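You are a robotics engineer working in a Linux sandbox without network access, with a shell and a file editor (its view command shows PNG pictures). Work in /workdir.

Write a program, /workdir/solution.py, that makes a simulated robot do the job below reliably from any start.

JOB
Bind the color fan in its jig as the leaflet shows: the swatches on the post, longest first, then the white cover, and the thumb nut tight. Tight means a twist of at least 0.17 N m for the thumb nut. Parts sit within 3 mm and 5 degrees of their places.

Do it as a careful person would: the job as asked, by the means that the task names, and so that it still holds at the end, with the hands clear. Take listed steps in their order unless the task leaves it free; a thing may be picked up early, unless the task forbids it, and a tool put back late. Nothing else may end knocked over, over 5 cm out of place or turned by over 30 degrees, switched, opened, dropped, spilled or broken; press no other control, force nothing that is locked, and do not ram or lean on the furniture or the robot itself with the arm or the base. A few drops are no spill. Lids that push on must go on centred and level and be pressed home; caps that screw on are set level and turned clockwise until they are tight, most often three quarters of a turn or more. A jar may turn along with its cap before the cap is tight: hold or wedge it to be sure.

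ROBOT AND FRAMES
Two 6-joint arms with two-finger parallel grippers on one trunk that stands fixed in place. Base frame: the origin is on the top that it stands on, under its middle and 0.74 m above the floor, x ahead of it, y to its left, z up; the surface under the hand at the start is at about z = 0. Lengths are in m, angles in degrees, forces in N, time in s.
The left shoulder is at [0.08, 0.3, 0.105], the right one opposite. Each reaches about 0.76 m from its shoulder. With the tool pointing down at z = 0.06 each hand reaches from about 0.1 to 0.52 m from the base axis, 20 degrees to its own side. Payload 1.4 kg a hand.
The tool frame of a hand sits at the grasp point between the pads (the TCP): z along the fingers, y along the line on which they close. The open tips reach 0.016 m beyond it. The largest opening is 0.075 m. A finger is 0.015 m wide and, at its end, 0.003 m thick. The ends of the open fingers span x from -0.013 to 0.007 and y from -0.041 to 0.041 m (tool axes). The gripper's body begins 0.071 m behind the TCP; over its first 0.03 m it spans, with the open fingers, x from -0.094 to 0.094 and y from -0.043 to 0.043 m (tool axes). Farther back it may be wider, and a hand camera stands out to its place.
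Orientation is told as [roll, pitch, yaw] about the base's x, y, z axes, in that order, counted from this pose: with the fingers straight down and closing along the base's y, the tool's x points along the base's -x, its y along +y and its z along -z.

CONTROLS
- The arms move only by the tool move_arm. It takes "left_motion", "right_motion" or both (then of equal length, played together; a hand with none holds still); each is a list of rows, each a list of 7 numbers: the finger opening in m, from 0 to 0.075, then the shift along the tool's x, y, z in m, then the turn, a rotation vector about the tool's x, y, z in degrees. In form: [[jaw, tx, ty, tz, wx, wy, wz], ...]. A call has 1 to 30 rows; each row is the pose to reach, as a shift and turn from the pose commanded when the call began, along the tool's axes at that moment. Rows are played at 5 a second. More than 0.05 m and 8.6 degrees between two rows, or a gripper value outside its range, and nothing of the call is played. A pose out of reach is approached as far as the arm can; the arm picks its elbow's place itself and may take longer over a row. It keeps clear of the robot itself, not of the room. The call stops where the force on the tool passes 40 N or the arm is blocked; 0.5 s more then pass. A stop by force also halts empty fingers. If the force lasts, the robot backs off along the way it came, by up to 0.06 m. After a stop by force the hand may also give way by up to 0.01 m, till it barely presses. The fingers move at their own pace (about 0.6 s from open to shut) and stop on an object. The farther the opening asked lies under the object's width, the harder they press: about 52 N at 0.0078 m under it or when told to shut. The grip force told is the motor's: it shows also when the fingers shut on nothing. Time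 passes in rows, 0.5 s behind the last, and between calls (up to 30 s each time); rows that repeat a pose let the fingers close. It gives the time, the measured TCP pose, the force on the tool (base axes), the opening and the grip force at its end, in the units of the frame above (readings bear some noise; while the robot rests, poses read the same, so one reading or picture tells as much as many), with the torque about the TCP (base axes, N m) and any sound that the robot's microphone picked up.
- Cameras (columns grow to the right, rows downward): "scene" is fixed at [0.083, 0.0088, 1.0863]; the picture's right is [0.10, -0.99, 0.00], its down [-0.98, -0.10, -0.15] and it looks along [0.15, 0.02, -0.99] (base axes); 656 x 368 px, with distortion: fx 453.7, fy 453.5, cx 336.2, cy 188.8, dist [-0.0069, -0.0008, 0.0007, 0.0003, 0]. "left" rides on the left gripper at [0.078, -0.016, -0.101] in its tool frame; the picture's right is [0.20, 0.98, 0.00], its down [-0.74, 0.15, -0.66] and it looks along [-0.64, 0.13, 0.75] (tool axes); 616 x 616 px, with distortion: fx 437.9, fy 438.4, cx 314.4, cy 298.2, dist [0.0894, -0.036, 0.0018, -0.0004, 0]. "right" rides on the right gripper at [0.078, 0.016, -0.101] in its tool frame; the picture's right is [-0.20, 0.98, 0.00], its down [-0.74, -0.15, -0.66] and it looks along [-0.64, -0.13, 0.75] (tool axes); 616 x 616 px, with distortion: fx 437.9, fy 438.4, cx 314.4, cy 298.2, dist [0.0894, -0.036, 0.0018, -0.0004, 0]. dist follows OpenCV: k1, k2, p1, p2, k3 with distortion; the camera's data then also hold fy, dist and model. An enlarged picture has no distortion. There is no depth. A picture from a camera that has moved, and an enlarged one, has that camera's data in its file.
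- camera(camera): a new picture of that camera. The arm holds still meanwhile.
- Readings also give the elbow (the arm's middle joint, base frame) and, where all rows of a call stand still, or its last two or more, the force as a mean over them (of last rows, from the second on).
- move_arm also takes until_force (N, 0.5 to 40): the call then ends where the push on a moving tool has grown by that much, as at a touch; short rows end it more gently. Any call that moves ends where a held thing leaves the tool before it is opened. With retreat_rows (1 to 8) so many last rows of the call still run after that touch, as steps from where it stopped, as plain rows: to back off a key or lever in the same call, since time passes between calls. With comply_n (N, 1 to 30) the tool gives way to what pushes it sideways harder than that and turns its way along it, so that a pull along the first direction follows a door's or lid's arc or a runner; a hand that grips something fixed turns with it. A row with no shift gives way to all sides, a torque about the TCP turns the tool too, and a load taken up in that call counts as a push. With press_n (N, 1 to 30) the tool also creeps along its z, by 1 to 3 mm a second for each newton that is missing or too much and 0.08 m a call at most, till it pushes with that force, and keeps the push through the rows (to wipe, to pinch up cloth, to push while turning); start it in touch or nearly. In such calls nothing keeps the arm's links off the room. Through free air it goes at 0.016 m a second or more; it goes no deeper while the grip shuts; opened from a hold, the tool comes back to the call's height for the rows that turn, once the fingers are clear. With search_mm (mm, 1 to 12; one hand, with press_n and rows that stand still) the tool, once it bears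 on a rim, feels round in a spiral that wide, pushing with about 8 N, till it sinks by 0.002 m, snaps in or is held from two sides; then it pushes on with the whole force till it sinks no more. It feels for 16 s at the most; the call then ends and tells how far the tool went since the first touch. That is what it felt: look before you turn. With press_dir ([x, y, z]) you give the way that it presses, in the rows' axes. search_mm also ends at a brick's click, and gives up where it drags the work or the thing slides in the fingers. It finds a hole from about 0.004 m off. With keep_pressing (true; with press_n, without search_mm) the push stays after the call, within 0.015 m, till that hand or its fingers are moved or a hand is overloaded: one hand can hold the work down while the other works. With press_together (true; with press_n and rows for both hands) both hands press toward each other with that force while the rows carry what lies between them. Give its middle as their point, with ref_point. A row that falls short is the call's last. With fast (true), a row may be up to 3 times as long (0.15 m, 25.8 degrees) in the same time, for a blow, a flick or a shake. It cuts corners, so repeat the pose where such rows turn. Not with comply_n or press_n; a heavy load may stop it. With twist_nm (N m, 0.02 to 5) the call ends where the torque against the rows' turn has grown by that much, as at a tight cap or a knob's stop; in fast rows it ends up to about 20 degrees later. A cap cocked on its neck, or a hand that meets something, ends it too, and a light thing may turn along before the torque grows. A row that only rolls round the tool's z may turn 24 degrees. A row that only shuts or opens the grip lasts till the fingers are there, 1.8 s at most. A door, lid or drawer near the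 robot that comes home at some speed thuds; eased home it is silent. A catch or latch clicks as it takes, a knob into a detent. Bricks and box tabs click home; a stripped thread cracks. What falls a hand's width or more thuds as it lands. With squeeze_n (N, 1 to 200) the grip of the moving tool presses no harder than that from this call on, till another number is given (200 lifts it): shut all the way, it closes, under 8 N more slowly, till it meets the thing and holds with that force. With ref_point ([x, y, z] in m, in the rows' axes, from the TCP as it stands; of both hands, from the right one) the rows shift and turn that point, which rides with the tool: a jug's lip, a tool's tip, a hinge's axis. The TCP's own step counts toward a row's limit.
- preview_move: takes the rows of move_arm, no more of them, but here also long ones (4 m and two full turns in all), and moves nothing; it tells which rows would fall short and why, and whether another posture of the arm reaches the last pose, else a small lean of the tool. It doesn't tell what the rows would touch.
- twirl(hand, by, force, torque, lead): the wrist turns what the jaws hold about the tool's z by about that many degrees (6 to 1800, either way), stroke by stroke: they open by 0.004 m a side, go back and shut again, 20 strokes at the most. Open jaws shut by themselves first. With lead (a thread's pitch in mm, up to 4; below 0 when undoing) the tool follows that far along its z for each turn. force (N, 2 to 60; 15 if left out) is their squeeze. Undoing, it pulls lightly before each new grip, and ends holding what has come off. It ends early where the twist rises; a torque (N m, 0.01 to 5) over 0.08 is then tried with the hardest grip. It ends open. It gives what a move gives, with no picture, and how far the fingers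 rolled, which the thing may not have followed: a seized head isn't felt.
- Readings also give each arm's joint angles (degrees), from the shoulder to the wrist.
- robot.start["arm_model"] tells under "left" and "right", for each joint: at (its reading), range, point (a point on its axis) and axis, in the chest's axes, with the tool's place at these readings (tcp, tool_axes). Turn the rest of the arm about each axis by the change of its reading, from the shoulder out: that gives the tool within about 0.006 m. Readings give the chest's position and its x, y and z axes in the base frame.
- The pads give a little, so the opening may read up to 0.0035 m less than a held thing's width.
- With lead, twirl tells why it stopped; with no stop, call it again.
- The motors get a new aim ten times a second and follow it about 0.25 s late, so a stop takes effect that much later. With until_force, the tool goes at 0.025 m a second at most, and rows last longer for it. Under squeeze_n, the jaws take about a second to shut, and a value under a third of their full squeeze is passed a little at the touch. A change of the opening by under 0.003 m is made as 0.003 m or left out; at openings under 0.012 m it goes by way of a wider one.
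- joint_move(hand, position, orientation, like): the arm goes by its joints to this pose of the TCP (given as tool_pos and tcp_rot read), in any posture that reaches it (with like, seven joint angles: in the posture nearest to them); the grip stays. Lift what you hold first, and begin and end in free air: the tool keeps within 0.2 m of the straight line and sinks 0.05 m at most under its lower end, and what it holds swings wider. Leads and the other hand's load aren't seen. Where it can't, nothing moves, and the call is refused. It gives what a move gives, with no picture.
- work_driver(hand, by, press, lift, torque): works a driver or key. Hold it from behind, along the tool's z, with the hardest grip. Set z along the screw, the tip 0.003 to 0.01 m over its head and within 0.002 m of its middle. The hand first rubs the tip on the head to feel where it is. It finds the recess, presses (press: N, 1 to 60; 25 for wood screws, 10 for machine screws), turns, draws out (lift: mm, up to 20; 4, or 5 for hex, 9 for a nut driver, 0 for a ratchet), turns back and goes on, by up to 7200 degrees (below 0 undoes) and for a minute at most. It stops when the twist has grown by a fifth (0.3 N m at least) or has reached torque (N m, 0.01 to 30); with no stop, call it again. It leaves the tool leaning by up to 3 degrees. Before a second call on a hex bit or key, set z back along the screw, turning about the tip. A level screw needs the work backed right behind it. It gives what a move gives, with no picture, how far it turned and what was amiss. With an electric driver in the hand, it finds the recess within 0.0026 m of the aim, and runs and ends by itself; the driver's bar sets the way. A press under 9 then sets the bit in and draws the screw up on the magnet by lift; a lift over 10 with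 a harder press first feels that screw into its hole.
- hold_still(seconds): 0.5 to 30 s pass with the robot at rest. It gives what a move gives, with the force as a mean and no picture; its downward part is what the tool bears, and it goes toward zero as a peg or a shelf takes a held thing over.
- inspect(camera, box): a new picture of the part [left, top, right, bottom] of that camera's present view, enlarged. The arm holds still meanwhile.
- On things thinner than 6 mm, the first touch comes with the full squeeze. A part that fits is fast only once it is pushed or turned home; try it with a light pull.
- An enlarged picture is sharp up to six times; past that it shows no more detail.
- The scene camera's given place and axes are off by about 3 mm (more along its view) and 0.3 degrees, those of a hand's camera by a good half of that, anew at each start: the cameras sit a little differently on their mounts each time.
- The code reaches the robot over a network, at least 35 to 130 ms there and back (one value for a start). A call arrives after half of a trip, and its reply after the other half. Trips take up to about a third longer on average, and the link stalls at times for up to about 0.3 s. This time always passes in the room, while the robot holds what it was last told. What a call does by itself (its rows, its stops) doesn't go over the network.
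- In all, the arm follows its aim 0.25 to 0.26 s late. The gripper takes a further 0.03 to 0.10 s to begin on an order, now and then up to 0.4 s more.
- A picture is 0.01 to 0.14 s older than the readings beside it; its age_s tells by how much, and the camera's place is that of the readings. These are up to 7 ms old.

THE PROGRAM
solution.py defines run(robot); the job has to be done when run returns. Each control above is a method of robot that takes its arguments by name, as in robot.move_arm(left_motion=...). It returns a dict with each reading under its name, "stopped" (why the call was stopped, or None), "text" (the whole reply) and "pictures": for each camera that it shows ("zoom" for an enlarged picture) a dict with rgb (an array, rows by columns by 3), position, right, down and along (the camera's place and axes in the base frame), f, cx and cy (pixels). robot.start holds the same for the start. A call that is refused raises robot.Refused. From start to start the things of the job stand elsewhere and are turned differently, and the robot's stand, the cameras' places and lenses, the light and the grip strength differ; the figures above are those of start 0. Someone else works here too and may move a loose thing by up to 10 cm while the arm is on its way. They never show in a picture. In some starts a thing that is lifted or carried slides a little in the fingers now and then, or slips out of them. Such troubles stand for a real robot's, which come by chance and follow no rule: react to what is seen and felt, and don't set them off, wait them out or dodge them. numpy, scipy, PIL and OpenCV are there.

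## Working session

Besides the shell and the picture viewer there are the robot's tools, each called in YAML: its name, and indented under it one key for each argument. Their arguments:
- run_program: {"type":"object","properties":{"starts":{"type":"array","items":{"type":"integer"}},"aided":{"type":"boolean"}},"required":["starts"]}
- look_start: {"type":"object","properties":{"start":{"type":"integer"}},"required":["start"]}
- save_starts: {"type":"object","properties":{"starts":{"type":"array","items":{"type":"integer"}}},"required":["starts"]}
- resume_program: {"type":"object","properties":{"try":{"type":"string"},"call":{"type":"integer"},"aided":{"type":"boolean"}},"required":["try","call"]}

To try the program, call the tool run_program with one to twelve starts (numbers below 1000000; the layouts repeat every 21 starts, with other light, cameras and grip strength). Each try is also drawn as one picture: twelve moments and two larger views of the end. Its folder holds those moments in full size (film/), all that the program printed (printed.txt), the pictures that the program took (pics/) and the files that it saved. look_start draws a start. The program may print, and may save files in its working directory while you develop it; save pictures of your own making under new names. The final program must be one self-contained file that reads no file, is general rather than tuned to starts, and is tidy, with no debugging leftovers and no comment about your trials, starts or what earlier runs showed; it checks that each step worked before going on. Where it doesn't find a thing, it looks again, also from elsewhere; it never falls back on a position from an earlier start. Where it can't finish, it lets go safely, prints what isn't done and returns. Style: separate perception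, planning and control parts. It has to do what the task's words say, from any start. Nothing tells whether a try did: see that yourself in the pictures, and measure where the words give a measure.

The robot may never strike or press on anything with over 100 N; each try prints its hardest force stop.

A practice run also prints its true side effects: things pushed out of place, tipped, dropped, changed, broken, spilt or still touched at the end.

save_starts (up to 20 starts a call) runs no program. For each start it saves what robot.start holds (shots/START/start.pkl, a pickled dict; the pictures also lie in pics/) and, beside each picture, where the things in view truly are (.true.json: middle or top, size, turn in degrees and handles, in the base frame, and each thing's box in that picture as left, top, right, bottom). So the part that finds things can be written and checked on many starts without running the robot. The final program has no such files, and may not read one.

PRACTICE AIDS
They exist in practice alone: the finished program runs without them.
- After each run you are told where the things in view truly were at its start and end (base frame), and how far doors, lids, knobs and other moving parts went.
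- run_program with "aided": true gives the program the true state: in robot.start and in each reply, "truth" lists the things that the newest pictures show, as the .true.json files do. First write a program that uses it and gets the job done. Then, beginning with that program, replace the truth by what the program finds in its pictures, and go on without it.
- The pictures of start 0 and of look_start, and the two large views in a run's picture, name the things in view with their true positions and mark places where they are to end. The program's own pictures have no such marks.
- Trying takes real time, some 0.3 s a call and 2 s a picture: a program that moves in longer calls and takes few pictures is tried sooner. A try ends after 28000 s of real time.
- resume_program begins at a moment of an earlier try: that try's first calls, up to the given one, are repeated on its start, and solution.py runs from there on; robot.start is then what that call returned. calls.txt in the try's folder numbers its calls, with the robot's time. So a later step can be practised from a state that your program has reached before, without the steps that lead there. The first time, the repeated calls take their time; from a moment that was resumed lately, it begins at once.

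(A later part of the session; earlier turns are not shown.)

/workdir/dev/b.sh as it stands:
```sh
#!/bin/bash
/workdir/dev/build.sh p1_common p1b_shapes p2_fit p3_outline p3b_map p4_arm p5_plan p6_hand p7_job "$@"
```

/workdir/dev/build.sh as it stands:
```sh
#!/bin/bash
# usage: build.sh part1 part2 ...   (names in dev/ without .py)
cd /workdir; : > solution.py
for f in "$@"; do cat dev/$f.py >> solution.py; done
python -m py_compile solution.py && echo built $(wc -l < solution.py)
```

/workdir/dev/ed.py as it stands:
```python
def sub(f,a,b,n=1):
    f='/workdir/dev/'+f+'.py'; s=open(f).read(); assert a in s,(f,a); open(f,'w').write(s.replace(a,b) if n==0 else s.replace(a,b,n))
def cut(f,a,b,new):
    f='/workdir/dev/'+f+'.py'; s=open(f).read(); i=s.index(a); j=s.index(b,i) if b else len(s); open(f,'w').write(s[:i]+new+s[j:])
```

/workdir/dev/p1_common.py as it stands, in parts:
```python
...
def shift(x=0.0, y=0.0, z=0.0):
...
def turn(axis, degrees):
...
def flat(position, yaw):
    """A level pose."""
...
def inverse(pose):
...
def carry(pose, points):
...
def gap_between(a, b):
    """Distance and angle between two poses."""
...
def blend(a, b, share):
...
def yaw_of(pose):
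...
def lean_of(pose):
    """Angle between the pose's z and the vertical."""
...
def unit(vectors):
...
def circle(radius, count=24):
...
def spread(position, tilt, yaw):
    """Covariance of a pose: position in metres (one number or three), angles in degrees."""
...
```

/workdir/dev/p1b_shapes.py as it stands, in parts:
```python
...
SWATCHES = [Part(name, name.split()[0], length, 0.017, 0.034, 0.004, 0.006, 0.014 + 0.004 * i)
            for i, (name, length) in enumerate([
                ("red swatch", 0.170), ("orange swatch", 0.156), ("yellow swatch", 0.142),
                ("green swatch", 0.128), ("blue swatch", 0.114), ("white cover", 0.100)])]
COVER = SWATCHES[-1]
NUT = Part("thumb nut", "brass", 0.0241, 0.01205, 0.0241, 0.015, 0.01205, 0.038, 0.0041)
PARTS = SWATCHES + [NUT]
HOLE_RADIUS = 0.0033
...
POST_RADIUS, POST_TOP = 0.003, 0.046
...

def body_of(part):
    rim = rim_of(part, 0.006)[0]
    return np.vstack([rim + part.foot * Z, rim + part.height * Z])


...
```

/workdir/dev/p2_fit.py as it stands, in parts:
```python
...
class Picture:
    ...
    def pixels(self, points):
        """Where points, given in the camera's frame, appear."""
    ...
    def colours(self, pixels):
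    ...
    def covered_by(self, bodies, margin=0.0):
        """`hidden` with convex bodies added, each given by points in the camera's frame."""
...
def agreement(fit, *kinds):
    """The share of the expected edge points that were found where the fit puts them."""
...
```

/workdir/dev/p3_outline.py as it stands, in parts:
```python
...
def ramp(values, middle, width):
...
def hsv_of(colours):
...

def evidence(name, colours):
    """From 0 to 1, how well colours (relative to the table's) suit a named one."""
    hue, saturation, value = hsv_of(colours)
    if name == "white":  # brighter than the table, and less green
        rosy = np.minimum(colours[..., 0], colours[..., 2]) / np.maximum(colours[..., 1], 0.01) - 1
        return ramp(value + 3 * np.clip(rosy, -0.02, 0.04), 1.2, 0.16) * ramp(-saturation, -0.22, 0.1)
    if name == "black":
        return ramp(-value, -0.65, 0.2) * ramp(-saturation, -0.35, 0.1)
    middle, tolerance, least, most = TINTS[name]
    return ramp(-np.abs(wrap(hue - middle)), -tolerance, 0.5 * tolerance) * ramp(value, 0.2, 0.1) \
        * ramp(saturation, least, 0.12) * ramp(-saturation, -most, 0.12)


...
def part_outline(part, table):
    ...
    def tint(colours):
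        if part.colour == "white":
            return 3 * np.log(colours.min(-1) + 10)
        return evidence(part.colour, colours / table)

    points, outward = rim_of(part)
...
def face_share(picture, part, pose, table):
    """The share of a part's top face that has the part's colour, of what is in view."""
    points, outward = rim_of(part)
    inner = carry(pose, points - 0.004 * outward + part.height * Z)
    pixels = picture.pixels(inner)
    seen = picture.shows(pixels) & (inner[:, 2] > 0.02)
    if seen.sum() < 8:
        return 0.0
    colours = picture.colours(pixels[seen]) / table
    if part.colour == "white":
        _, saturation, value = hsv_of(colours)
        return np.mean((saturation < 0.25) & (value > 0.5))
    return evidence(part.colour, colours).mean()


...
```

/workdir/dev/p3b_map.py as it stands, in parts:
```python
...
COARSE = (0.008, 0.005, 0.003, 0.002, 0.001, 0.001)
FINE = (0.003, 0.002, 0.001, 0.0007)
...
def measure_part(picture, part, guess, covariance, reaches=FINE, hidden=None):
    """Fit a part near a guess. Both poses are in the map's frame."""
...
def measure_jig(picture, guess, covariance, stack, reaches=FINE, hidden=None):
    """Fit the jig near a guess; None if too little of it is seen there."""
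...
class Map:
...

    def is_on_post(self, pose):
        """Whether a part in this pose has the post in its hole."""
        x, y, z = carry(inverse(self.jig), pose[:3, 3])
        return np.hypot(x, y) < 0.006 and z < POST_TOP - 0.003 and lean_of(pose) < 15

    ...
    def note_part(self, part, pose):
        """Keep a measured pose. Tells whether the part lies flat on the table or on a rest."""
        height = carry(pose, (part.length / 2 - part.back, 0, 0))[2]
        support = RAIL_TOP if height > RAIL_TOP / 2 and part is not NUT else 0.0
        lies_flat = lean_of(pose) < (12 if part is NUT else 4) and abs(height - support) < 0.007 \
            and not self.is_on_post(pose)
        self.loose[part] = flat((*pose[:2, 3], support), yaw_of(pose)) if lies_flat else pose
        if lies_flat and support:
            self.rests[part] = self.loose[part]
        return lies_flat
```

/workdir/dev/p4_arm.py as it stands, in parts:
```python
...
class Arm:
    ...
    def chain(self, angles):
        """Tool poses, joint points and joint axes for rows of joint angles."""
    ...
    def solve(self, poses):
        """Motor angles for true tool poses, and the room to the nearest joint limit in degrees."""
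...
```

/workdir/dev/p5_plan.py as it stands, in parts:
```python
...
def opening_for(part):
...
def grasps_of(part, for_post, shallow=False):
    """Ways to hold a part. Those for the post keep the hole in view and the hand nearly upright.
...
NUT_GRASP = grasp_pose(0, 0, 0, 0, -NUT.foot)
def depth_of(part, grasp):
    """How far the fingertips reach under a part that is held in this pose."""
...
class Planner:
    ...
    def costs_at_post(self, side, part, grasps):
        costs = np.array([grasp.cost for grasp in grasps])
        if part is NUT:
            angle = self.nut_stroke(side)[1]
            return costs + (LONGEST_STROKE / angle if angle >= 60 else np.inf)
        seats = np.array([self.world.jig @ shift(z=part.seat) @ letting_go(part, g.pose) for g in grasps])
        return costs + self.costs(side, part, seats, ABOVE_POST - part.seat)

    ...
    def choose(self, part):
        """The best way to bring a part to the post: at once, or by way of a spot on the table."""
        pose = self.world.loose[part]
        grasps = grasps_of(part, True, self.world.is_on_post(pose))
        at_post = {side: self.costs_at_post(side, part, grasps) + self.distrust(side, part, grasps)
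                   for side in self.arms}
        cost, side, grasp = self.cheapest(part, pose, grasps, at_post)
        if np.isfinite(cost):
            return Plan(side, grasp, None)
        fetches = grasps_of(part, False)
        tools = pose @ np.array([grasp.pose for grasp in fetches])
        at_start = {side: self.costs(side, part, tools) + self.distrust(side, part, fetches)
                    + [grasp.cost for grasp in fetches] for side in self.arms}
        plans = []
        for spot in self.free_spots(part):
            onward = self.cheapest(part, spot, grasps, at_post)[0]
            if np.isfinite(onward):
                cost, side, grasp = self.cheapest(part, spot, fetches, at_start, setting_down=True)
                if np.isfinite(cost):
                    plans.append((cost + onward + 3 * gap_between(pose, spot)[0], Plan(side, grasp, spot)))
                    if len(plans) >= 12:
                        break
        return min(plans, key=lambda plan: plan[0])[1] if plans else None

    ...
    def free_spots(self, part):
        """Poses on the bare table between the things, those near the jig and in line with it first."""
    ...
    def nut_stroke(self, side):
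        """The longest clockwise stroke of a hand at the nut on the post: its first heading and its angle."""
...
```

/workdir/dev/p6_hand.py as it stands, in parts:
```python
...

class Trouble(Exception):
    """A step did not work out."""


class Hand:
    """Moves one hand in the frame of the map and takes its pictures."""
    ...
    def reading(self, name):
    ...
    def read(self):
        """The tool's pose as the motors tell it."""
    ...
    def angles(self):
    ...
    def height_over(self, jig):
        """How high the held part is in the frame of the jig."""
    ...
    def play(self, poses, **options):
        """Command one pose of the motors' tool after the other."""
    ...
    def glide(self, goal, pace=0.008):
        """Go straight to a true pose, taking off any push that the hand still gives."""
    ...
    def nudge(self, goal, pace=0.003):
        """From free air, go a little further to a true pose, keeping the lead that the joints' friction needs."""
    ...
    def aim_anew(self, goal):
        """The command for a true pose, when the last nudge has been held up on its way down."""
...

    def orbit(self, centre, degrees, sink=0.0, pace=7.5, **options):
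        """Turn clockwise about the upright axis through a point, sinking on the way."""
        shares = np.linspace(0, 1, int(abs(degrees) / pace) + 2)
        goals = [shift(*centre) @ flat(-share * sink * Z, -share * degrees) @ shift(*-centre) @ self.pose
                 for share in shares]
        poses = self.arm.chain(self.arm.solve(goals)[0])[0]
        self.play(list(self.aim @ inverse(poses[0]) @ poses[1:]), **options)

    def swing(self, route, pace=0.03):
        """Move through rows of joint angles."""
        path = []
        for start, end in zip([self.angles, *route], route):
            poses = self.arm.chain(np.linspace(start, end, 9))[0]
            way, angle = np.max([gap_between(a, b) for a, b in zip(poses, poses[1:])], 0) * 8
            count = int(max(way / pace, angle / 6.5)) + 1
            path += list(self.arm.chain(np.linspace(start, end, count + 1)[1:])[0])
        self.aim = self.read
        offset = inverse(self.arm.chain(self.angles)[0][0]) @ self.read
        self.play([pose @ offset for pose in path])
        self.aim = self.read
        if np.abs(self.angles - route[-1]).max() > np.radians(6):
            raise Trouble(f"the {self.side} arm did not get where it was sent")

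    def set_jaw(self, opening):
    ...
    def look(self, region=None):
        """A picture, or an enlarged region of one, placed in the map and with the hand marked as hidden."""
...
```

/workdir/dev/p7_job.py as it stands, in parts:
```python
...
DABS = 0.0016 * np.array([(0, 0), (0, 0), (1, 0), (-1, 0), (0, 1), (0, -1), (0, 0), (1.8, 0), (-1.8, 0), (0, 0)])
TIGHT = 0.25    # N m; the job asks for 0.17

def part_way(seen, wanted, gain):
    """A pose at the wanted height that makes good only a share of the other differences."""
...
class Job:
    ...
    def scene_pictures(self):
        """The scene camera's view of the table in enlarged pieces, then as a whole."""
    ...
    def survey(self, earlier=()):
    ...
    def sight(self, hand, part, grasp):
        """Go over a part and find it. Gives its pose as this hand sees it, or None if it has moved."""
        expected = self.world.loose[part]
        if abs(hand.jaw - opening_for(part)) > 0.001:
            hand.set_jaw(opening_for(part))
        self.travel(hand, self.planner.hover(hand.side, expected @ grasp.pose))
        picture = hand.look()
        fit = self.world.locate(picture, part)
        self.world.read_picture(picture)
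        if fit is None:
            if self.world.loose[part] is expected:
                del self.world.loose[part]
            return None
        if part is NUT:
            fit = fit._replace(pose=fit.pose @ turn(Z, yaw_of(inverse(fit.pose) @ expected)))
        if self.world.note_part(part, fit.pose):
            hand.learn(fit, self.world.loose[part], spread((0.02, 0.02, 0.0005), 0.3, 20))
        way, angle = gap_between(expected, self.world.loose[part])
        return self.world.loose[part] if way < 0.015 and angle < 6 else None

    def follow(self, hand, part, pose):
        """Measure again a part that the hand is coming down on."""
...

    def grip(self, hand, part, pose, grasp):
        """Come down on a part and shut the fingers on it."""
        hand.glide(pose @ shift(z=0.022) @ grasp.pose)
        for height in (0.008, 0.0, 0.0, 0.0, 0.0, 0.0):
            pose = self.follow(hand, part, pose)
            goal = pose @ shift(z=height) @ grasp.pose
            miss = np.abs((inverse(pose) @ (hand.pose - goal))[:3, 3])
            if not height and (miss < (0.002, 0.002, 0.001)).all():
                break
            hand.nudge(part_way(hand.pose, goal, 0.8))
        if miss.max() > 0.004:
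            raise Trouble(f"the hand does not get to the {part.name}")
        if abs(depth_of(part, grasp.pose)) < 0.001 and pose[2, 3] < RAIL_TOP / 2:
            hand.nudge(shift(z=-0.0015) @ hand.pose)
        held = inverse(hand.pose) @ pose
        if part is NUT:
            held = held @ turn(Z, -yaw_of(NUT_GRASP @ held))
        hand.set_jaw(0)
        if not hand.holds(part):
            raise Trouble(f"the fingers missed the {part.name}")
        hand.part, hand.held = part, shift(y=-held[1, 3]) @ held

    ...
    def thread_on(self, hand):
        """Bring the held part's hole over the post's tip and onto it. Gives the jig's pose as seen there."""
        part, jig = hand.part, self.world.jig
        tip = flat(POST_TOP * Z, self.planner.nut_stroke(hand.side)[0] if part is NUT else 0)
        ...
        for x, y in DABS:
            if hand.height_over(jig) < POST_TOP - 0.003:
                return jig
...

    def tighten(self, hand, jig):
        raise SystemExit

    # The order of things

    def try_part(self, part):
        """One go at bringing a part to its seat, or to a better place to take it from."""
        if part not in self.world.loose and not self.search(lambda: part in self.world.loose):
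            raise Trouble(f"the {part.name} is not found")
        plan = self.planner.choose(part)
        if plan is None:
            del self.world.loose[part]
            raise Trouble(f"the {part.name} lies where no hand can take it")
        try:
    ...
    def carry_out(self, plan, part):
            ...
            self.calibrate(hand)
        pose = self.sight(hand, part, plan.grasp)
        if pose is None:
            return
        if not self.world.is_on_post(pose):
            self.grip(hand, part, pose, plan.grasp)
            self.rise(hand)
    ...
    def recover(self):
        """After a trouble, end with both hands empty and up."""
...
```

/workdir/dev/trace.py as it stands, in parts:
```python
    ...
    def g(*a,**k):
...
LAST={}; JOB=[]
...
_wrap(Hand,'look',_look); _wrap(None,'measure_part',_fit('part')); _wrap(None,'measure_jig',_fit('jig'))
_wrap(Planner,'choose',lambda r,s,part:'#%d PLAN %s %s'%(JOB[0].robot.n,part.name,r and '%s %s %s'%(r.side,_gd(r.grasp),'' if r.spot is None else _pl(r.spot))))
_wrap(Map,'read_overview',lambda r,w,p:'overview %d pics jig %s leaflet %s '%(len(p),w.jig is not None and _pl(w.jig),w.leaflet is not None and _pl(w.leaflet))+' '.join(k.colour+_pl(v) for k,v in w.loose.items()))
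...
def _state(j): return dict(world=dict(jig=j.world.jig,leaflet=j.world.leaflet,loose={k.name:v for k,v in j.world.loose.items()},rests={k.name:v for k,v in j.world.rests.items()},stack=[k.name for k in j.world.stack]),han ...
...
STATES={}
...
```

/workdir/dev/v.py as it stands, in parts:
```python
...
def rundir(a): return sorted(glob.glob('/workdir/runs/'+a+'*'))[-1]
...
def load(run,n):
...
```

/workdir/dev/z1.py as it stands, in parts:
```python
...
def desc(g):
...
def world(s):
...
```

View /workdir/m.png

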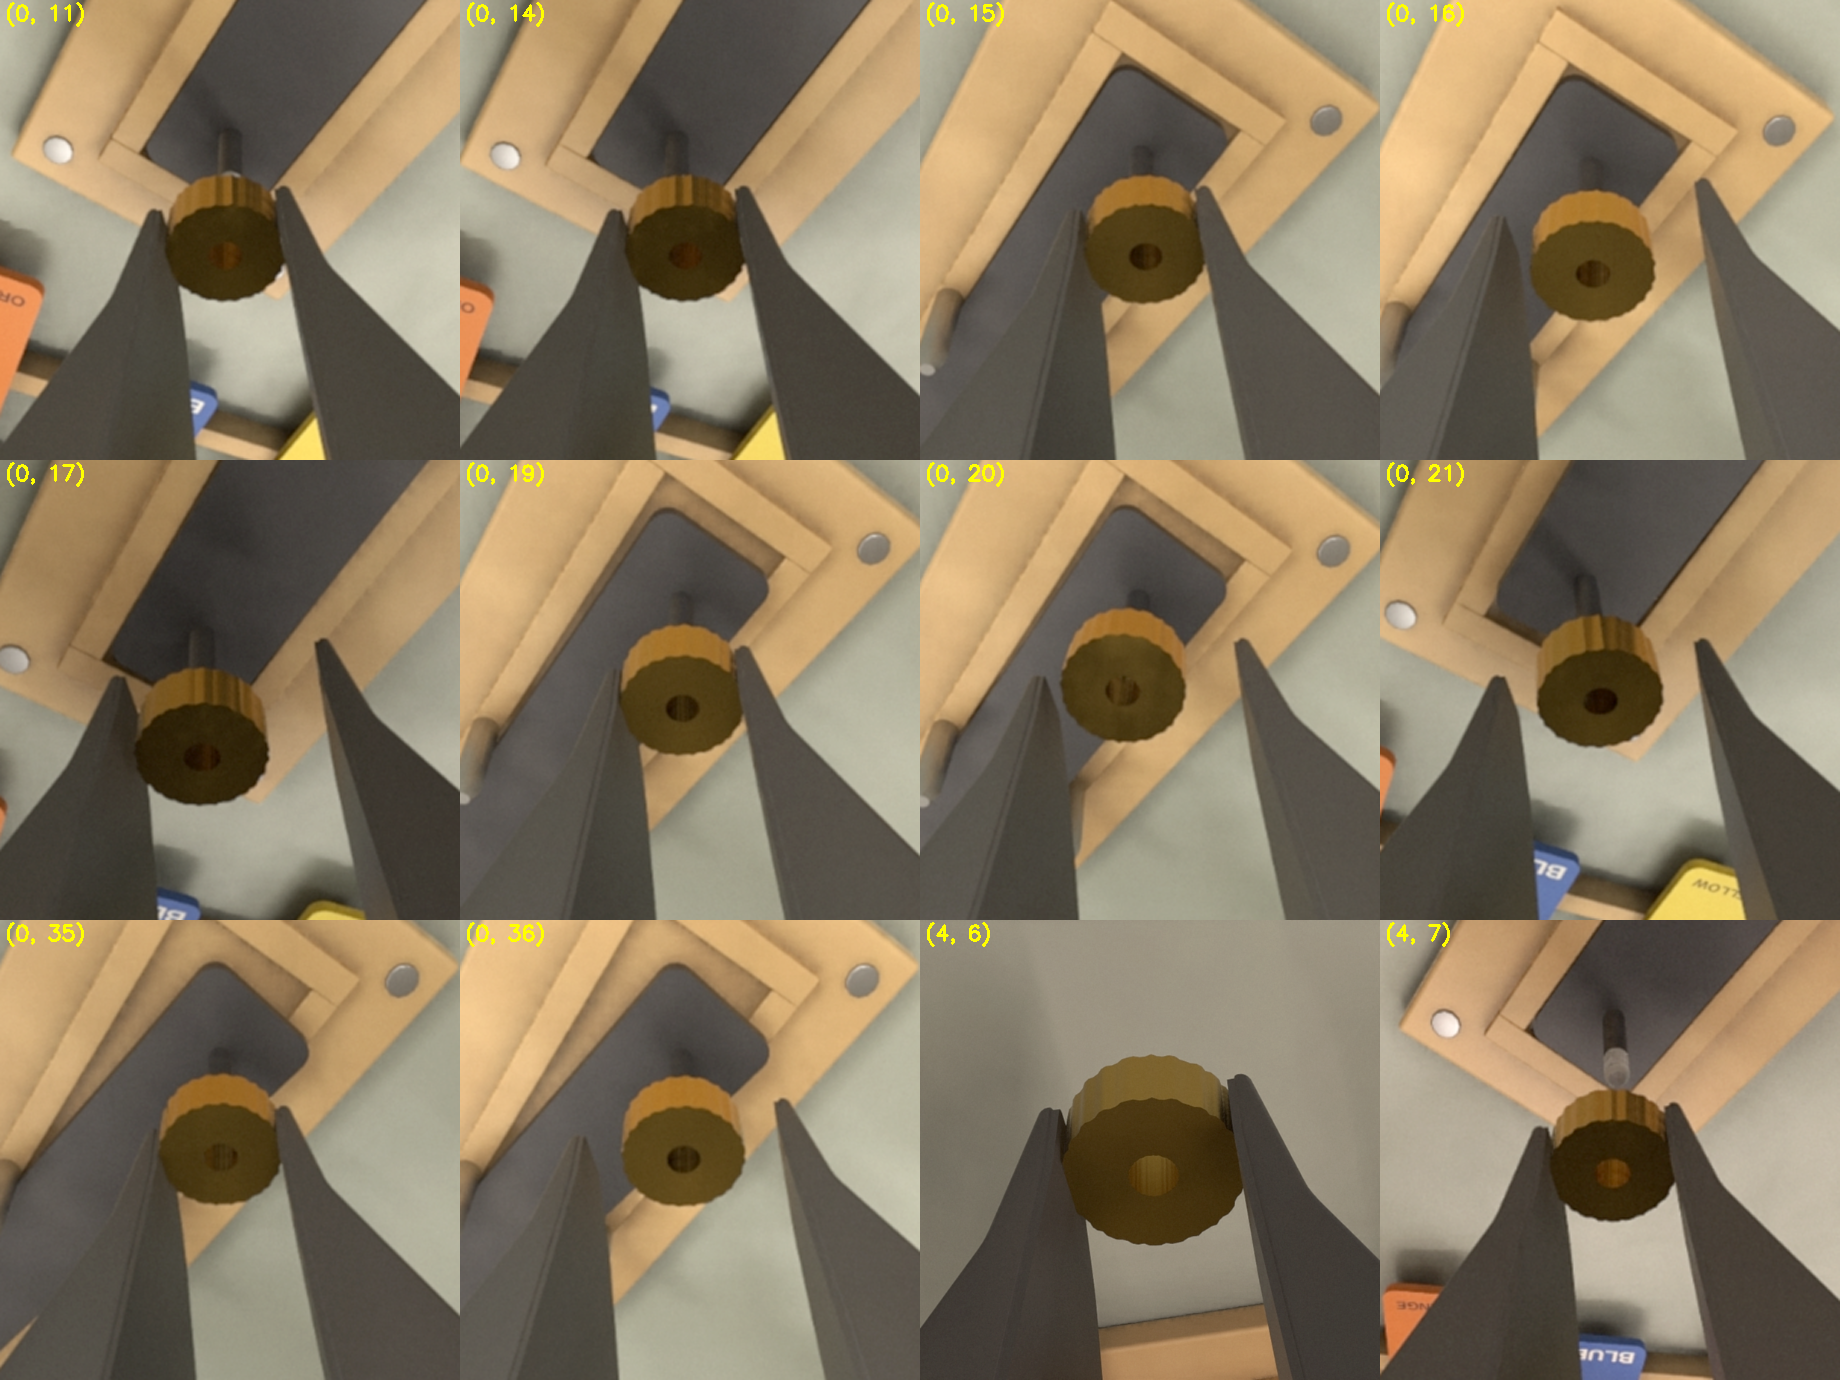

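```bash
cd /workdir/dev; cat > n3.py <<'E'
exec(open('/workdir/dev/v.py').read().split("if __name__")[0])
run=rundir('019_start0')
for R,foot,hole in((12.05,4.1,3.3),(12.25,4.0,3.36),(12.35,3.9,3.39),(12.35,3.9,3.3),(12.45,3.8,3.42)):
    N=NUT._replace(length=2e-3*R,width=2e-3*R,back=R*1e-3,corner=R*1e-3,foot=foot*1e-3); HOLE_RADIUS=hole*1e-3; o=[]
    for pair in((16,17),(16,18),(20,22),(24,26),(28,30),(32,34)):
        q=[]
        for n in pair:
            p,e=load(run,n); F=dict(e['fits']); f=measure_part(p,N,F['thumb nut'],spread(0.004,4,1),(0.0014,0.001,0.0007,0.0007)); q.append((inverse(F['jig'])@f.pose)[:3,3]*1e3)
            if n==pair[0]: d=unit((inverse(F['jig'])@p.pose)[:2,3])
        o.append('%.2f %.2f z%.1f'%((q[0]-q[1])[:2]@d/2,(q[0]-q[1])[:2]@d[::-1]*0+np.cross(np.r_[d,0],q[0]-q[1])[2]/2,(q[0]+q[1])[2]/2))
    print(R,hole,' | '.join(o))
for r,n in(('019_start4',7),('019_start4',5),('019_start0',11),('018_start2',12),('018_start2',7)):
    p,e=load(rundir(r),n); pose=dict(e['fits'])['thumb nut']; px=p.pixels(carry(inverse(p.pose)@pose,circle(0.006)+0.015*Z)); c=p.colours(px)/p.table_colour
    print(r,n,p.table_colour,np.percentile(hsv_of(c),[10,50,90],axis=1).T.round(2).tolist())
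E
python n3.py
```

```text
12.05 3.3 2.12 0.08 z46.1 | 2.10 0.08 z46.2 | 2.00 -0.11 z47.4 | 1.94 -0.09 z47.0 | 1.92 -0.09 z46.5 | 2.00 0.04 z47.5
12.25 3.36 1.00 0.11 z44.6 | 0.96 0.09 z44.6 | 0.86 -0.05 z45.7 | 0.83 -0.04 z45.3 | 0.81 -0.05 z44.9 | 0.88 0.04 z45.9
12.35 3.39 0.35 0.12 z43.8 | 0.32 0.09 z43.8 | 0.23 -0.02 z44.8 | 0.21 -0.01 z44.4 | 0.19 -0.03 z44.0 | 0.25 0.04 z45.0
12.35 3.3 0.40 0.13 z43.9 | 0.33 0.09 z43.8 | 0.28 -0.01 z44.9 | 0.22 -0.01 z44.4 | 0.20 -0.02 z44.0 | 0.27 0.03 z45.1
12.45 3.42 -0.29 0.13 z43.0 | -0.33 0.09 z42.9 | -0.40 0.02 z44.0 | -0.41 0.01 z43.5 | -0.43 -0.01 z43.1 | -0.39 0.04 z44.1
019_start4 7 [165. 155. 134.] [[36.04, 38.48, 40.24], [0.85, 0.87, 0.89], [0.2, 0.21, 0.23]]
019_start4 5 [153. 144. 123.] [[37.01, 38.69, 40.02], [0.76, 0.79, 0.82], [0.35, 0.37, 0.39]]
019_start0 11 [175. 173. 149.] [[38.35, 39.34, 40.57], [0.81, 0.84, 0.87], [0.22, 0.23, 0.26]]
018_start2 12 [142. 135. 112.] [[37.89, 39.26, 39.94], [0.76, 0.79, 0.86], [0.34, 0.39, 0.47]]
018_start2 7 [127. 121. 101.] [[37.22, 38.51, 40.09], [0.76, 0.84, 0.89], [0.35, 0.4, 0.5]]
```

```bash
cd /workdir/dev; cat > /tmp/ed3.py <<'E'
exec(open('/workdir/dev/ed.py').read())
sub('p1b_shapes','0.0241, 0.01205, 0.0241, 0.015, 0.01205, 0.038, 0.0041)','0.0248, 0.0124, 0.0248, 0.015, 0.0124, 0.038, 0.0039)')
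sub('p3_outline','def evidence(name, colours):','def evidence(name, colours, darkest=0.2):')
sub('p3_outline','* ramp(value, 0.2, 0.1) \\','* ramp(value, darkest, 0.1) \\')
sub('p3_outline','        return evidence(part.colour, colours / table)\n','        return evidence(part.colour, colours / table, 0.1)\n')
sub('p3_outline','    return evidence(part.colour, colours).mean()','    return evidence(part.colour, colours, 0.1).mean()')
sub('p3b_map','''    def is_on_post(self, pose):
        """Whether a part in this pose has the post in its hole."""
        x, y, z = carry(inverse(self.jig), pose[:3, 3])
        return np.hypot(x, y) < 0.006 and z < POST_TOP - 0.003 and lean_of(pose) < 15''','''    def is_on_post(self, part, pose):
        """Whether a part in this pose has the post in its hole."""
        x, y, z = carry(inverse(self.jig), pose[:3, 3])
        return np.hypot(x, y) < 0.006 and z < entry_of(part) and lean_of(pose) < 15''')
sub('p3b_map','self.is_on_post(pose)','self.is_on_post(part, pose)')
sub('p5_plan','self.world.is_on_post(pose)','self.world.is_on_post(part, pose)')
sub('p7_job','self.world.is_on_post(pose)','self.world.is_on_post(part, pose)',0)
sub('p7_job','if hand.height_over(jig) < POST_TOP - 0.003:','if hand.height_over(jig) < entry_of(part):')
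sub('p1b_shapes','''def body_of(part):''','''def entry_of(part):
    """The height under which a part is surely on the post; the nut soon stops on the thread."""
    return POST_TOP - (0.0012 if part is NUT else 0.003)


def body_of(part):''')
sub('p5_plan','''            angle = self.nut_stroke(side)[1]
            return costs''','''            first, angle = self.nut_stroke(side)
            nut = self.world.loose[NUT]
            if self.world.is_on_post(NUT, nut):
                start = self.world.jig @ turn(Z, first) @ NUT_GRASP
                costs = costs + [gap_between(start, nut @ grasp.pose)[1] / 10 for grasp in grasps]
            return costs''')
cut('p6_hand','    def orbit(','    def swing(','''    def arc(self, centre, degrees, pace):
        """Commands that turn the true tool clockwise about the upright axis through a point."""
        goals = [shift(*centre) @ turn(Z, -angle) @ shift(*-centre) @ self.pose
                 for angle in np.linspace(0, degrees, int(degrees / pace) + 2)]
        poses = self.arm.chain(self.arm.solve(goals)[0])[0]
        return list(self.aim @ inverse(poses[0]) @ poses)

    def screw(self, degrees, twist, pace):
        """One stroke: turn the held nut while pushing on it, let go and come back. Tells whether it met the twist."""
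        path = self.arc(carry(self.pose @ self.held, 0 * Z), degrees, pace)
        pushing = [shift(z=-PUSH) @ aim for aim in path]
        self.play([blend(path[0], pushing[0], 0.5), pushing[0]])
        try:
            self.play(pushing[1:], twist_nm=twist)
        except Trouble as stop:
            if "twist" not in str(stop):
                raise
            return True
        self.play([path[-1]])
        self.set_jaw(opening_for(NUT))
        back = [shift(z=PUSH) @ aim for aim in path[::-int(16 / pace)] + path[:1]]
        self.play(back + [blend(back[-1], path[0], 0.5), path[0]], fast=True)
        return False

''')
sub('p6_hand','''class Trouble(Exception):''','''PUSH = 0.009  # a command this much deeper makes the soft arm push with about 5 N


class Trouble(Exception):''')
cut('p7_job','    def grip(self, hand','        if miss.max() > 0.004','''    def approach(self, hand, part, pose, grasp):
        """Come down until the open fingers are just over their place on a part. Gives the part's pose."""
        hand.glide(pose @ shift(z=0.022) @ grasp)
        pose = self.follow(hand, part, pose)
        hand.nudge(part_way(hand.pose, pose @ shift(z=0.008) @ grasp, 0.8))
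        return pose

    def grip(self, hand, part, pose, grasp):
        """From close by, bring the fingers to their place on a part and shut them."""
        for _ in range(5):
            pose = self.follow(hand, part, pose)
            miss = np.abs((inverse(pose) @ (hand.pose - pose @ grasp))[:3, 3])
            if (miss < (0.002, 0.002, 0.0015 if part is NUT else 0.001)).all():
                break
            hand.nudge(part_way(hand.pose, pose @ grasp, 0.8))
''')
sub('p7_job','depth_of(part, grasp.pose)) < 0.001','depth_of(part, grasp)) < 0.001')
sub('p7_job','self.grip(hand, part, pose, plan.grasp)','self.grip(hand, part, self.approach(hand, part, pose, grasp), grasp)',0)
sub('p7_job','''        pose = self.sight(hand, part, plan.grasp)
''','''        grasp = plan.grasp.pose
        pose = self.sight(hand, part, grasp)
''')
sub('p7_job','expected @ grasp.pose))','expected @ grasp))')
cut('p7_job','    def tighten(self, hand, jig):','    # The order of things','''    def tighten(self, hand, jig):
        """Screw the nut down stroke by stroke until the twist rises with the nut on its seat."""
        first, angle = self.planner.nut_stroke(hand.side)
        hand.play([hand.aim_anew(hand.pose)])
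        for _ in range(MOST_TURN // angle):
            place = carry(hand.pose @ hand.held, 0 * Z)
            self.world.loose[NUT] = flat(place, yaw_of(jig) + first)
            if hand.screw(angle, SNUG, 7.5):
                return
            self.grip(hand, NUT, self.world.loose[NUT], NUT_GRASP)
        raise Trouble("the thumb nut does not get tight")

''')
sub('p7_job','TIGHT = 0.25 ','MOST_TURN = 3600\nSNUG = 0.12\nTIGHT = 0.25 ')
sub('trace',"JOB[0].robot.n,part.name,r and","JOB[0].robot.n,part.name,r and")
E
python /tmp/ed3.py
cat > e9.py <<'E'

START=int(os.getcwd().split('start')[-1].split('/')[0]) if 'start' in os.getcwd() else -1
def _nut(j,h,jig,tag):
    p=h.look(); g=j.world.loose[NUT] if h.part is None else h.pose@h.held
    f=measure_part(p,NUT,g,spread(0.004,4,1),COARSE)
    hid=p.covered_by([carry(inverse(p.pose)@f.pose,body_of(NUT))],0.001)
    J=measure_jig(p,jig,spread(0.003,1,1),j.world.stack,(0.005,*FINE),hid)
    if J is not None: jig=J.pose
    n=inverse(jig)@f.pose
    print('#%d'%j.robot.n,tag,'nut',(n[:3,3]*1e3).round(1),'l%.1f'%lean_of(n),'%.2f'%agreement(f),'intool',(carry(inverse(h.pose),f.pose[:3,3])*1e3).round(1),'F',h.reading('force'),'T',h.reading('wrist_torque')[2],'j6 %.0f'%np.degrees(h.angles[5]))
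_screw=Hand.screw
def _screw2(h,d,t,pace):
    j=JOB[0]; STATES[j.robot.n]=dict(_state(j),jig=LAST['J'],aim=h.aim,side=h.side)
    try: r=_screw(h,d,t,pace)
    except Trouble as e: print('STOP',e); r=True
    if r:
        _nut(j,h,LAST['J'],'twist stop '+str(h.readings['stopped']))
        print(h.readings['text'])
        for k in range(14):
            a=h.arc(carry(h.pose@h.held,0*Z),3,4)[-1]; h.play([a]*3)
            print('  step',k,'j6 %.1f'%np.degrees(h.angles[5]),'T',h.reading('wrist_torque'),'F',h.reading('force'),'gap %.1f'%(h.gap*1e3),[l for l in h.readings['text'].split('\n') if not l.startswith(('left','right','chest','clock'))])
            if abs(h.reading('wrist_torque')[2])>LIMIT: break
        _nut(j,h,LAST['J'],'end'); h.set_jaw(opening_for(NUT)); _nut(j,h,LAST['J'],'opened')
    return r
Hand.screw=_screw2
LIMIT=0.5
_work0=Job.work
def _work(j):
    global PARTS,LIMIT
    print(os.getcwd())
    x=j.robot.start['right_tool_pos']
    if any(np.allclose(x,k,atol=1e-4) for k in NUT_ONLY):
        LIMIT=1.5
        j.survey(j.scene_pictures())
        for _ in range(3):
            try: j.try_part(NUT)
            except Trouble as e:
                print('trouble',e); j.recover()
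                if 'seat' in str(e): break
            if NUT in j.world.stack: break
    else: _work0(j)
Job.work=_work
E
python - <<'E'
import pickle
print('NUT_ONLY=',[pickle.load(open(f'/workdir/shots/{s}/start.pkl','rb'))['right_tool_pos'] for s in (2,4)],file=open('/workdir/dev/e9.py','a'))
print([pickle.load(open(f'/workdir/shots/{s}/start.pkl','rb'))['right_tool_pos'] for s in (0,2,3,4,5,19)])
E
sed -i '/^START=/d' e9.py; tail -1 e9.py; ./b.sh dbg trace e9
cat > n4.py <<'E'
exec(open('/workdir/dev/z1.py').read().split("if __name__")[0])
W,P=world(2)
for p in SWATCHES[:5]: del W.loose[p]; W.stack.append(p)
pose=W.loose[COVER]; print(pose[:3,3],yaw_of(pose))
for name,G in(('post',grasps_of(COVER,True)),('fetch',grasps_of(COVER,False))):
  for side in P.arms:
    T=pose@np.array([g.pose for g in G]); a,room=P.arms[side].solve(T); c=P.costs(side,COVER,T)
    print(name,side,len(G),(room>3.5).sum(),np.isfinite(c).sum(),np.isfinite(P.costs_at_post(side,COVER,G)).sum(),[desc(G[i]) for i in np.argsort(c)[:4] if np.isfinite(c[i])])
print(len(P.free_spots(COVER)))
E
python n4.py
```

```text
[[0.3974, -0.2975, 0.1216], [0.3976, -0.2967, 0.1215], [0.399, -0.2971, 0.1263], [0.3976, -0.2973, 0.1212], [0.1892, -0.5273, 0.1205], [0.3983, -0.297, 0.1252]]
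NUT_ONLY= [[0.3976, -0.2967, 0.1215], [0.3976, -0.2973, 0.1212]]
built 1923
[ 0.1728 -0.2792  0.012 ] -111.00000000000001
post left 168 9 0 52 []
post right 168 124 0 71 []
fetch left 672 37 0 203 []
fetch right 672 488 0 284 []
211
```

```bash
cd /workdir/dev; (python z1.py $(seq 0 19) > /tmp/z1.txt 2>&1 &)
```

```text
(no output)
```

run_program:
  starts: [2,4,0,3,19]

```text
start 2: the program ran to its end; ended at 262 s after 171 calls; force stops 0; side effects: none; picture: runs/020_start2/film.png
truly, at the start (base frame, m): red swatch middle [0.224, -0.334, 0.014], turned -111.0 degrees; orange swatch middle [0.313, 0.153, 0.014], turned -94.0 degrees; yellow swatch middle [0.178, 0.162, 0.014], turned -94.0 degrees; green swatch middle [0.288, -0.358, 0.014], turned -111.0 degrees; blue swatch middle [0.245, 0.158, 0.014], turned -94.0 degrees; fan front cover middle [0.161, -0.31, 0.014], turned -111.0 degrees; thumb nut middle [0.459, -0.017, 0.008], turned 5.0 degrees; drying rest middle [0.224, -0.334, 0.006], turned -111.0 degrees; drying rest middle [0.245, 0.158, 0.006], turned -94.0 degrees; fan back cover middle [0.318, -0.1, 0.028], turned -90.0 degrees; fan leaflet middle [0.616, -0.053, 0.133], turned -98.0 degrees
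truly, at the end (base frame, m): red swatch middle [0.224, -0.334, 0.014], turned -111.0 degrees; orange swatch middle [0.313, 0.153, 0.014], turned -94.0 degrees; yellow swatch middle [0.178, 0.162, 0.014], turned -94.0 degrees; green swatch middle [0.288, -0.358, 0.014], turned -111.0 degrees; blue swatch middle [0.245, 0.158, 0.014], turned -94.0 degrees; fan front cover middle [0.161, -0.31, 0.014], turned -111.0 degrees; thumb nut middle [0.318, -0.025, 0.045], turned -150.0 degrees; fan back cover middle [0.318, -0.1, 0.028], turned -90.0 degrees; drying rest middle [0.245, 0.158, 0.006], turned -94.0 degrees; fan leaflet middle [0.616, -0.053, 0.133], turned -98.0 degrees; drying rest middle [0.224, -0.334, 0.006], turned -111.0 degrees
#168 opened nut [-0.6  0.2 38. ] l0.6 0.86 intool [ 0.8 -1.2 18.4] F [0.1, -0.3, -0.4] T 0.02 j6 114
 SEATED True thumb nut [ -0.21   0.23  -0.47 | -0.21  0.12  0.00] p40 0.92 br 19/19 en 36/36 ho 18/24 si 18/20 t=261
real time 1074

start 4: the program ran to its end; ended at 256 s after 150 calls; force stops 0; side effects: none; picture: runs/020_start4/film.png
truly, at the start (base frame, m): red swatch middle [0.296, -0.379, 0.014], turned -92.0 degrees; orange swatch middle [0.219, 0.166, 0.014], turned -60.0 degrees; yellow swatch middle [0.101, 0.099, 0.014], turned -60.0 degrees; green swatch middle [0.364, -0.382, 0.014], turned -92.0 degrees; blue swatch middle [0.16, 0.132, 0.014], turned -60.0 degrees; fan front cover middle [0.228, -0.377, 0.014], turned -92.0 degrees; thumb nut middle [0.115, -0.146, 0.008], turned -82.0 degrees; drying rest middle [0.296, -0.379, 0.006], turned -92.0 degrees; fan back cover middle [0.268, -0.1, 0.028], turned -90.0 degrees; fan leaflet middle [0.562, -0.035, 0.133], turned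 -103.0 degrees; drying rest middle [0.16, 0.132, 0.006], turned -60.0 degrees
truly, at the end (base frame, m): red swatch middle [0.296, -0.379, 0.014], turned -92.0 degrees; orange swatch middle [0.219, 0.166, 0.014], turned -60.0 degrees; yellow swatch middle [0.101, 0.099, 0.014], turned -60.0 degrees; green swatch middle [0.364, -0.382, 0.014], turned -92.0 degrees; blue swatch middle [0.16, 0.132, 0.014], turned -60.0 degrees; fan front cover middle [0.228, -0.377, 0.014], turned -92.0 degrees; thumb nut middle [0.268, -0.025, 0.045], turned 58.0 degrees; fan back cover middle [0.268, -0.1, 0.028], turned -90.0 degrees; drying rest middle [0.16, 0.132, 0.006], turned -60.0 degrees; fan leaflet middle [0.562, -0.035, 0.133], turned -103.0 degrees; drying rest middle [0.296, -0.379, 0.006], turned -92.0 degrees
#147 opened nut [-0.4  0.3 37.9] l0.6 0.92 intool [ 0.3 -0.9 19.3] F [0.7, 0.7, 0.4] T 0.11 j6 117
 SEATED True thumb nut [ -0.17   0.35  -0.42 |  0.06  0.20  0.00] p28 0.91 br 19/19 en 36/36 ho 16/24 si 19/20 t=255
real time 1094

start 0: the program ran to its end; ended at 525 s after 343 calls; force stops 0; side effects: none; picture: runs/020_start0/film.png
truly, at the start (base frame, m): red swatch middle [0.441, -0.379, 0.014], turned -95.0 degrees; orange swatch middle [0.342, 0.127, 0.014], turned -81.0 degrees; yellow swatch middle [0.207, 0.106, 0.014], turned -81.0 degrees; green swatch middle [0.509, -0.385, 0.014], turned -95.0 degrees; blue swatch middle [0.274, 0.116, 0.014], turned -81.0 degrees; fan front cover middle [0.374, -0.373, 0.014], turned -95.0 degrees; thumb nut middle [0.456, -0.057, 0.008], turned 171.0 degrees; drying rest middle [0.441, -0.379, 0.006], turned -95.0 degrees; fan back cover middle [0.318, -0.1, 0.028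], turned -90.0 degrees; drying rest middle [0.274, 0.116, 0.006], turned -81.0 degrees; fan leaflet middle [0.602, -0.032, 0.133], turned -93.0 degrees
truly, at the end (base frame, m): red swatch middle [0.318, -0.093, 0.016], turned -90.0 degrees; orange swatch middle [0.318, -0.086, 0.02], turned -90.0 degrees; yellow swatch middle [0.318, -0.079, 0.024], turned -90.0 degrees; green swatch middle [0.318, -0.072, 0.028], turned -90.0 degrees; blue swatch middle [0.318, -0.065, 0.032], turned -90.0 degrees; fan front cover middle [0.318, -0.058, 0.036], turned -89.0 degrees; thumb nut middle [0.318, -0.025, 0.045], turned -8.0 degrees; fan back cover middle [0.318, -0.1, 0.028], turned -90.0 degrees; drying rest middle [0.274, 0.116, 0.006], turned -81.0 degrees; fan leaflet middle [0.602, -0.032, 0.133], turned -93.0 degrees; drying rest middle [0.442, -0.379, 0.006], turned -95.0 degrees
#340 opened nut [-0.2  0.1 37.1] l0.6 0.93 intool [ 0.4 -1.6 20.8] F [0.5, 1.6, 0.2] T 0.1 j6 -40
 SEATED True thumb nut [ -0.06   0.13  -0.84 | -0.14 -0.45 -0.01] p93 0.94 br 19/19 en 36/36 ho 20/24 si 18/20 t=524
real time 2459

start 3: the program ran to its end; ended at 572 s after 368 calls; force stops 0; side effects: none; picture: runs/020_start3/film.png
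truly, at the start (base frame, m): red swatch middle [0.368, -0.379, 0.014], turned -115.0 degrees; orange swatch middle [0.288, 0.171, 0.014], turned -82.0 degrees; yellow swatch middle [0.153, 0.152, 0.014], turned -82.0 degrees; green swatch middle [0.43, -0.408, 0.014], turned -115.0 degrees; blue swatch middle [0.221, 0.162, 0.014], turned -82.0 degrees; fan front cover middle [0.307, -0.35, 0.014], turned -115.0 degrees; thumb nut middle [0.117, -0.472, 0.008], turned -3.0 degrees; drying rest middle [0.368, -0.379, 0.006], turned -115.0 degrees; drying rest middle [0.221, 0.162, 0.006], turned -82.0 degrees; fan back cover middle [0.268, -0.1, 0.028], turned -90.0 degrees; fan leaflet middle [0.548, 0.012, 0.133], turned -77.0 degrees
truly, at the end (base frame, m): red swatch middle [0.268, -0.093, 0.016], turned -90.0 degrees; orange swatch middle [0.268, -0.086, 0.02], turned -90.0 degrees; yellow swatch middle [0.268, -0.079, 0.024], turned -90.0 degrees; green swatch middle [0.268, -0.072, 0.028], turned -90.0 degrees; blue swatch middle [0.268, -0.065, 0.032], turned -90.0 degrees; fan front cover middle [0.268, -0.058, 0.036], turned -90.0 degrees; thumb nut middle [0.268, -0.025, 0.045], turned 103.0 degrees; fan back cover middle [0.268, -0.1, 0.028], turned -90.0 degrees; drying rest middle [0.221, 0.162, 0.006], turned -82.0 degrees; fan leaflet middle [0.548, 0.012, 0.133], turned -77.0 degrees; drying rest middle [0.368, -0.379, 0.006], turned -115.0 degrees
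#365 opened nut [ 0.2 -0.1 37.1] l0.2 0.92 intool [ 0.  -1.9 20.3] F [2.0, 0.4, -0.1] T 0.05 j6 116
 SEATED True thumb nut [  0.01  -0.07  -0.90 |  0.15  0.44 -0.00] p102 0.92 br 19/19 en 36/36 ho 17/24 si 19/20 t=571
real time 2773

start 19: the program ran to its end; ended at 588 s after 377 calls; force stops 0; side effects: none; picture: runs/020_start19/film.png
truly, at the start (base frame, m): red swatch middle [0.342, -0.428, 0.014], turned -71.0 degrees; orange swatch middle [0.311, 0.122, 0.014], turned -96.0 degrees; yellow swatch middle [0.176, 0.136, 0.014], turned -96.0 degrees; green swatch middle [0.406, -0.406, 0.014], turned -71.0 degrees; blue swatch middle [0.244, 0.129, 0.014], turned -96.0 degrees; fan front cover middle [0.277, -0.449, 0.014], turned -71.0 degrees; thumb nut middle [0.25, -0.157, 0.008], turned -53.0 degrees; drying rest middle [0.342, -0.428, 0.006], turned -71.0 degrees; fan back cover middle [0.318, -0.15, 0.028], turned -90.0 degrees; drying rest middle [0.244, 0.129, 0.006], turned -96.0 degrees; fan leaflet middle [0.589, -0.076, 0.133], turned -76.0 degrees
truly, at the end (base frame, m): red swatch middle [0.318, -0.143, 0.016], turned -90.0 degrees; orange swatch middle [0.318, -0.136, 0.02], turned -90.0 degrees; yellow swatch middle [0.318, -0.129, 0.024], turned -90.0 degrees; green swatch middle [0.318, -0.122, 0.028], turned -90.0 degrees; blue swatch middle [0.318, -0.115, 0.032], turned -90.0 degrees; fan front cover middle [0.318, -0.108, 0.036], turned -90.0 degrees; thumb nut middle [0.318, -0.075, 0.045], turned 43.0 degrees; fan back cover middle [0.318, -0.15, 0.028], turned -90.0 degrees; drying rest middle [0.244, 0.129, 0.006], turned -96.0 degrees; fan leaflet middle [0.589, -0.076, 0.133], turned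 -76.0 degrees; drying rest middle [0.342, -0.428, 0.006], turned -71.0 degrees
#374 opened nut [-0.7  0.4 37.4] l0.1 0.96 intool [-0.2 -1.2 19.3] F [-1.7, -0.5, -1.0] T 0.07 j6 -41
 SEATED True thumb nut [ -0.26   0.28  -0.04 | -0.34 -0.45 -0.03] p105 0.96 br 18/18 en 34/36 ho 23/24 si 19/20 t=587
real time 3009
```

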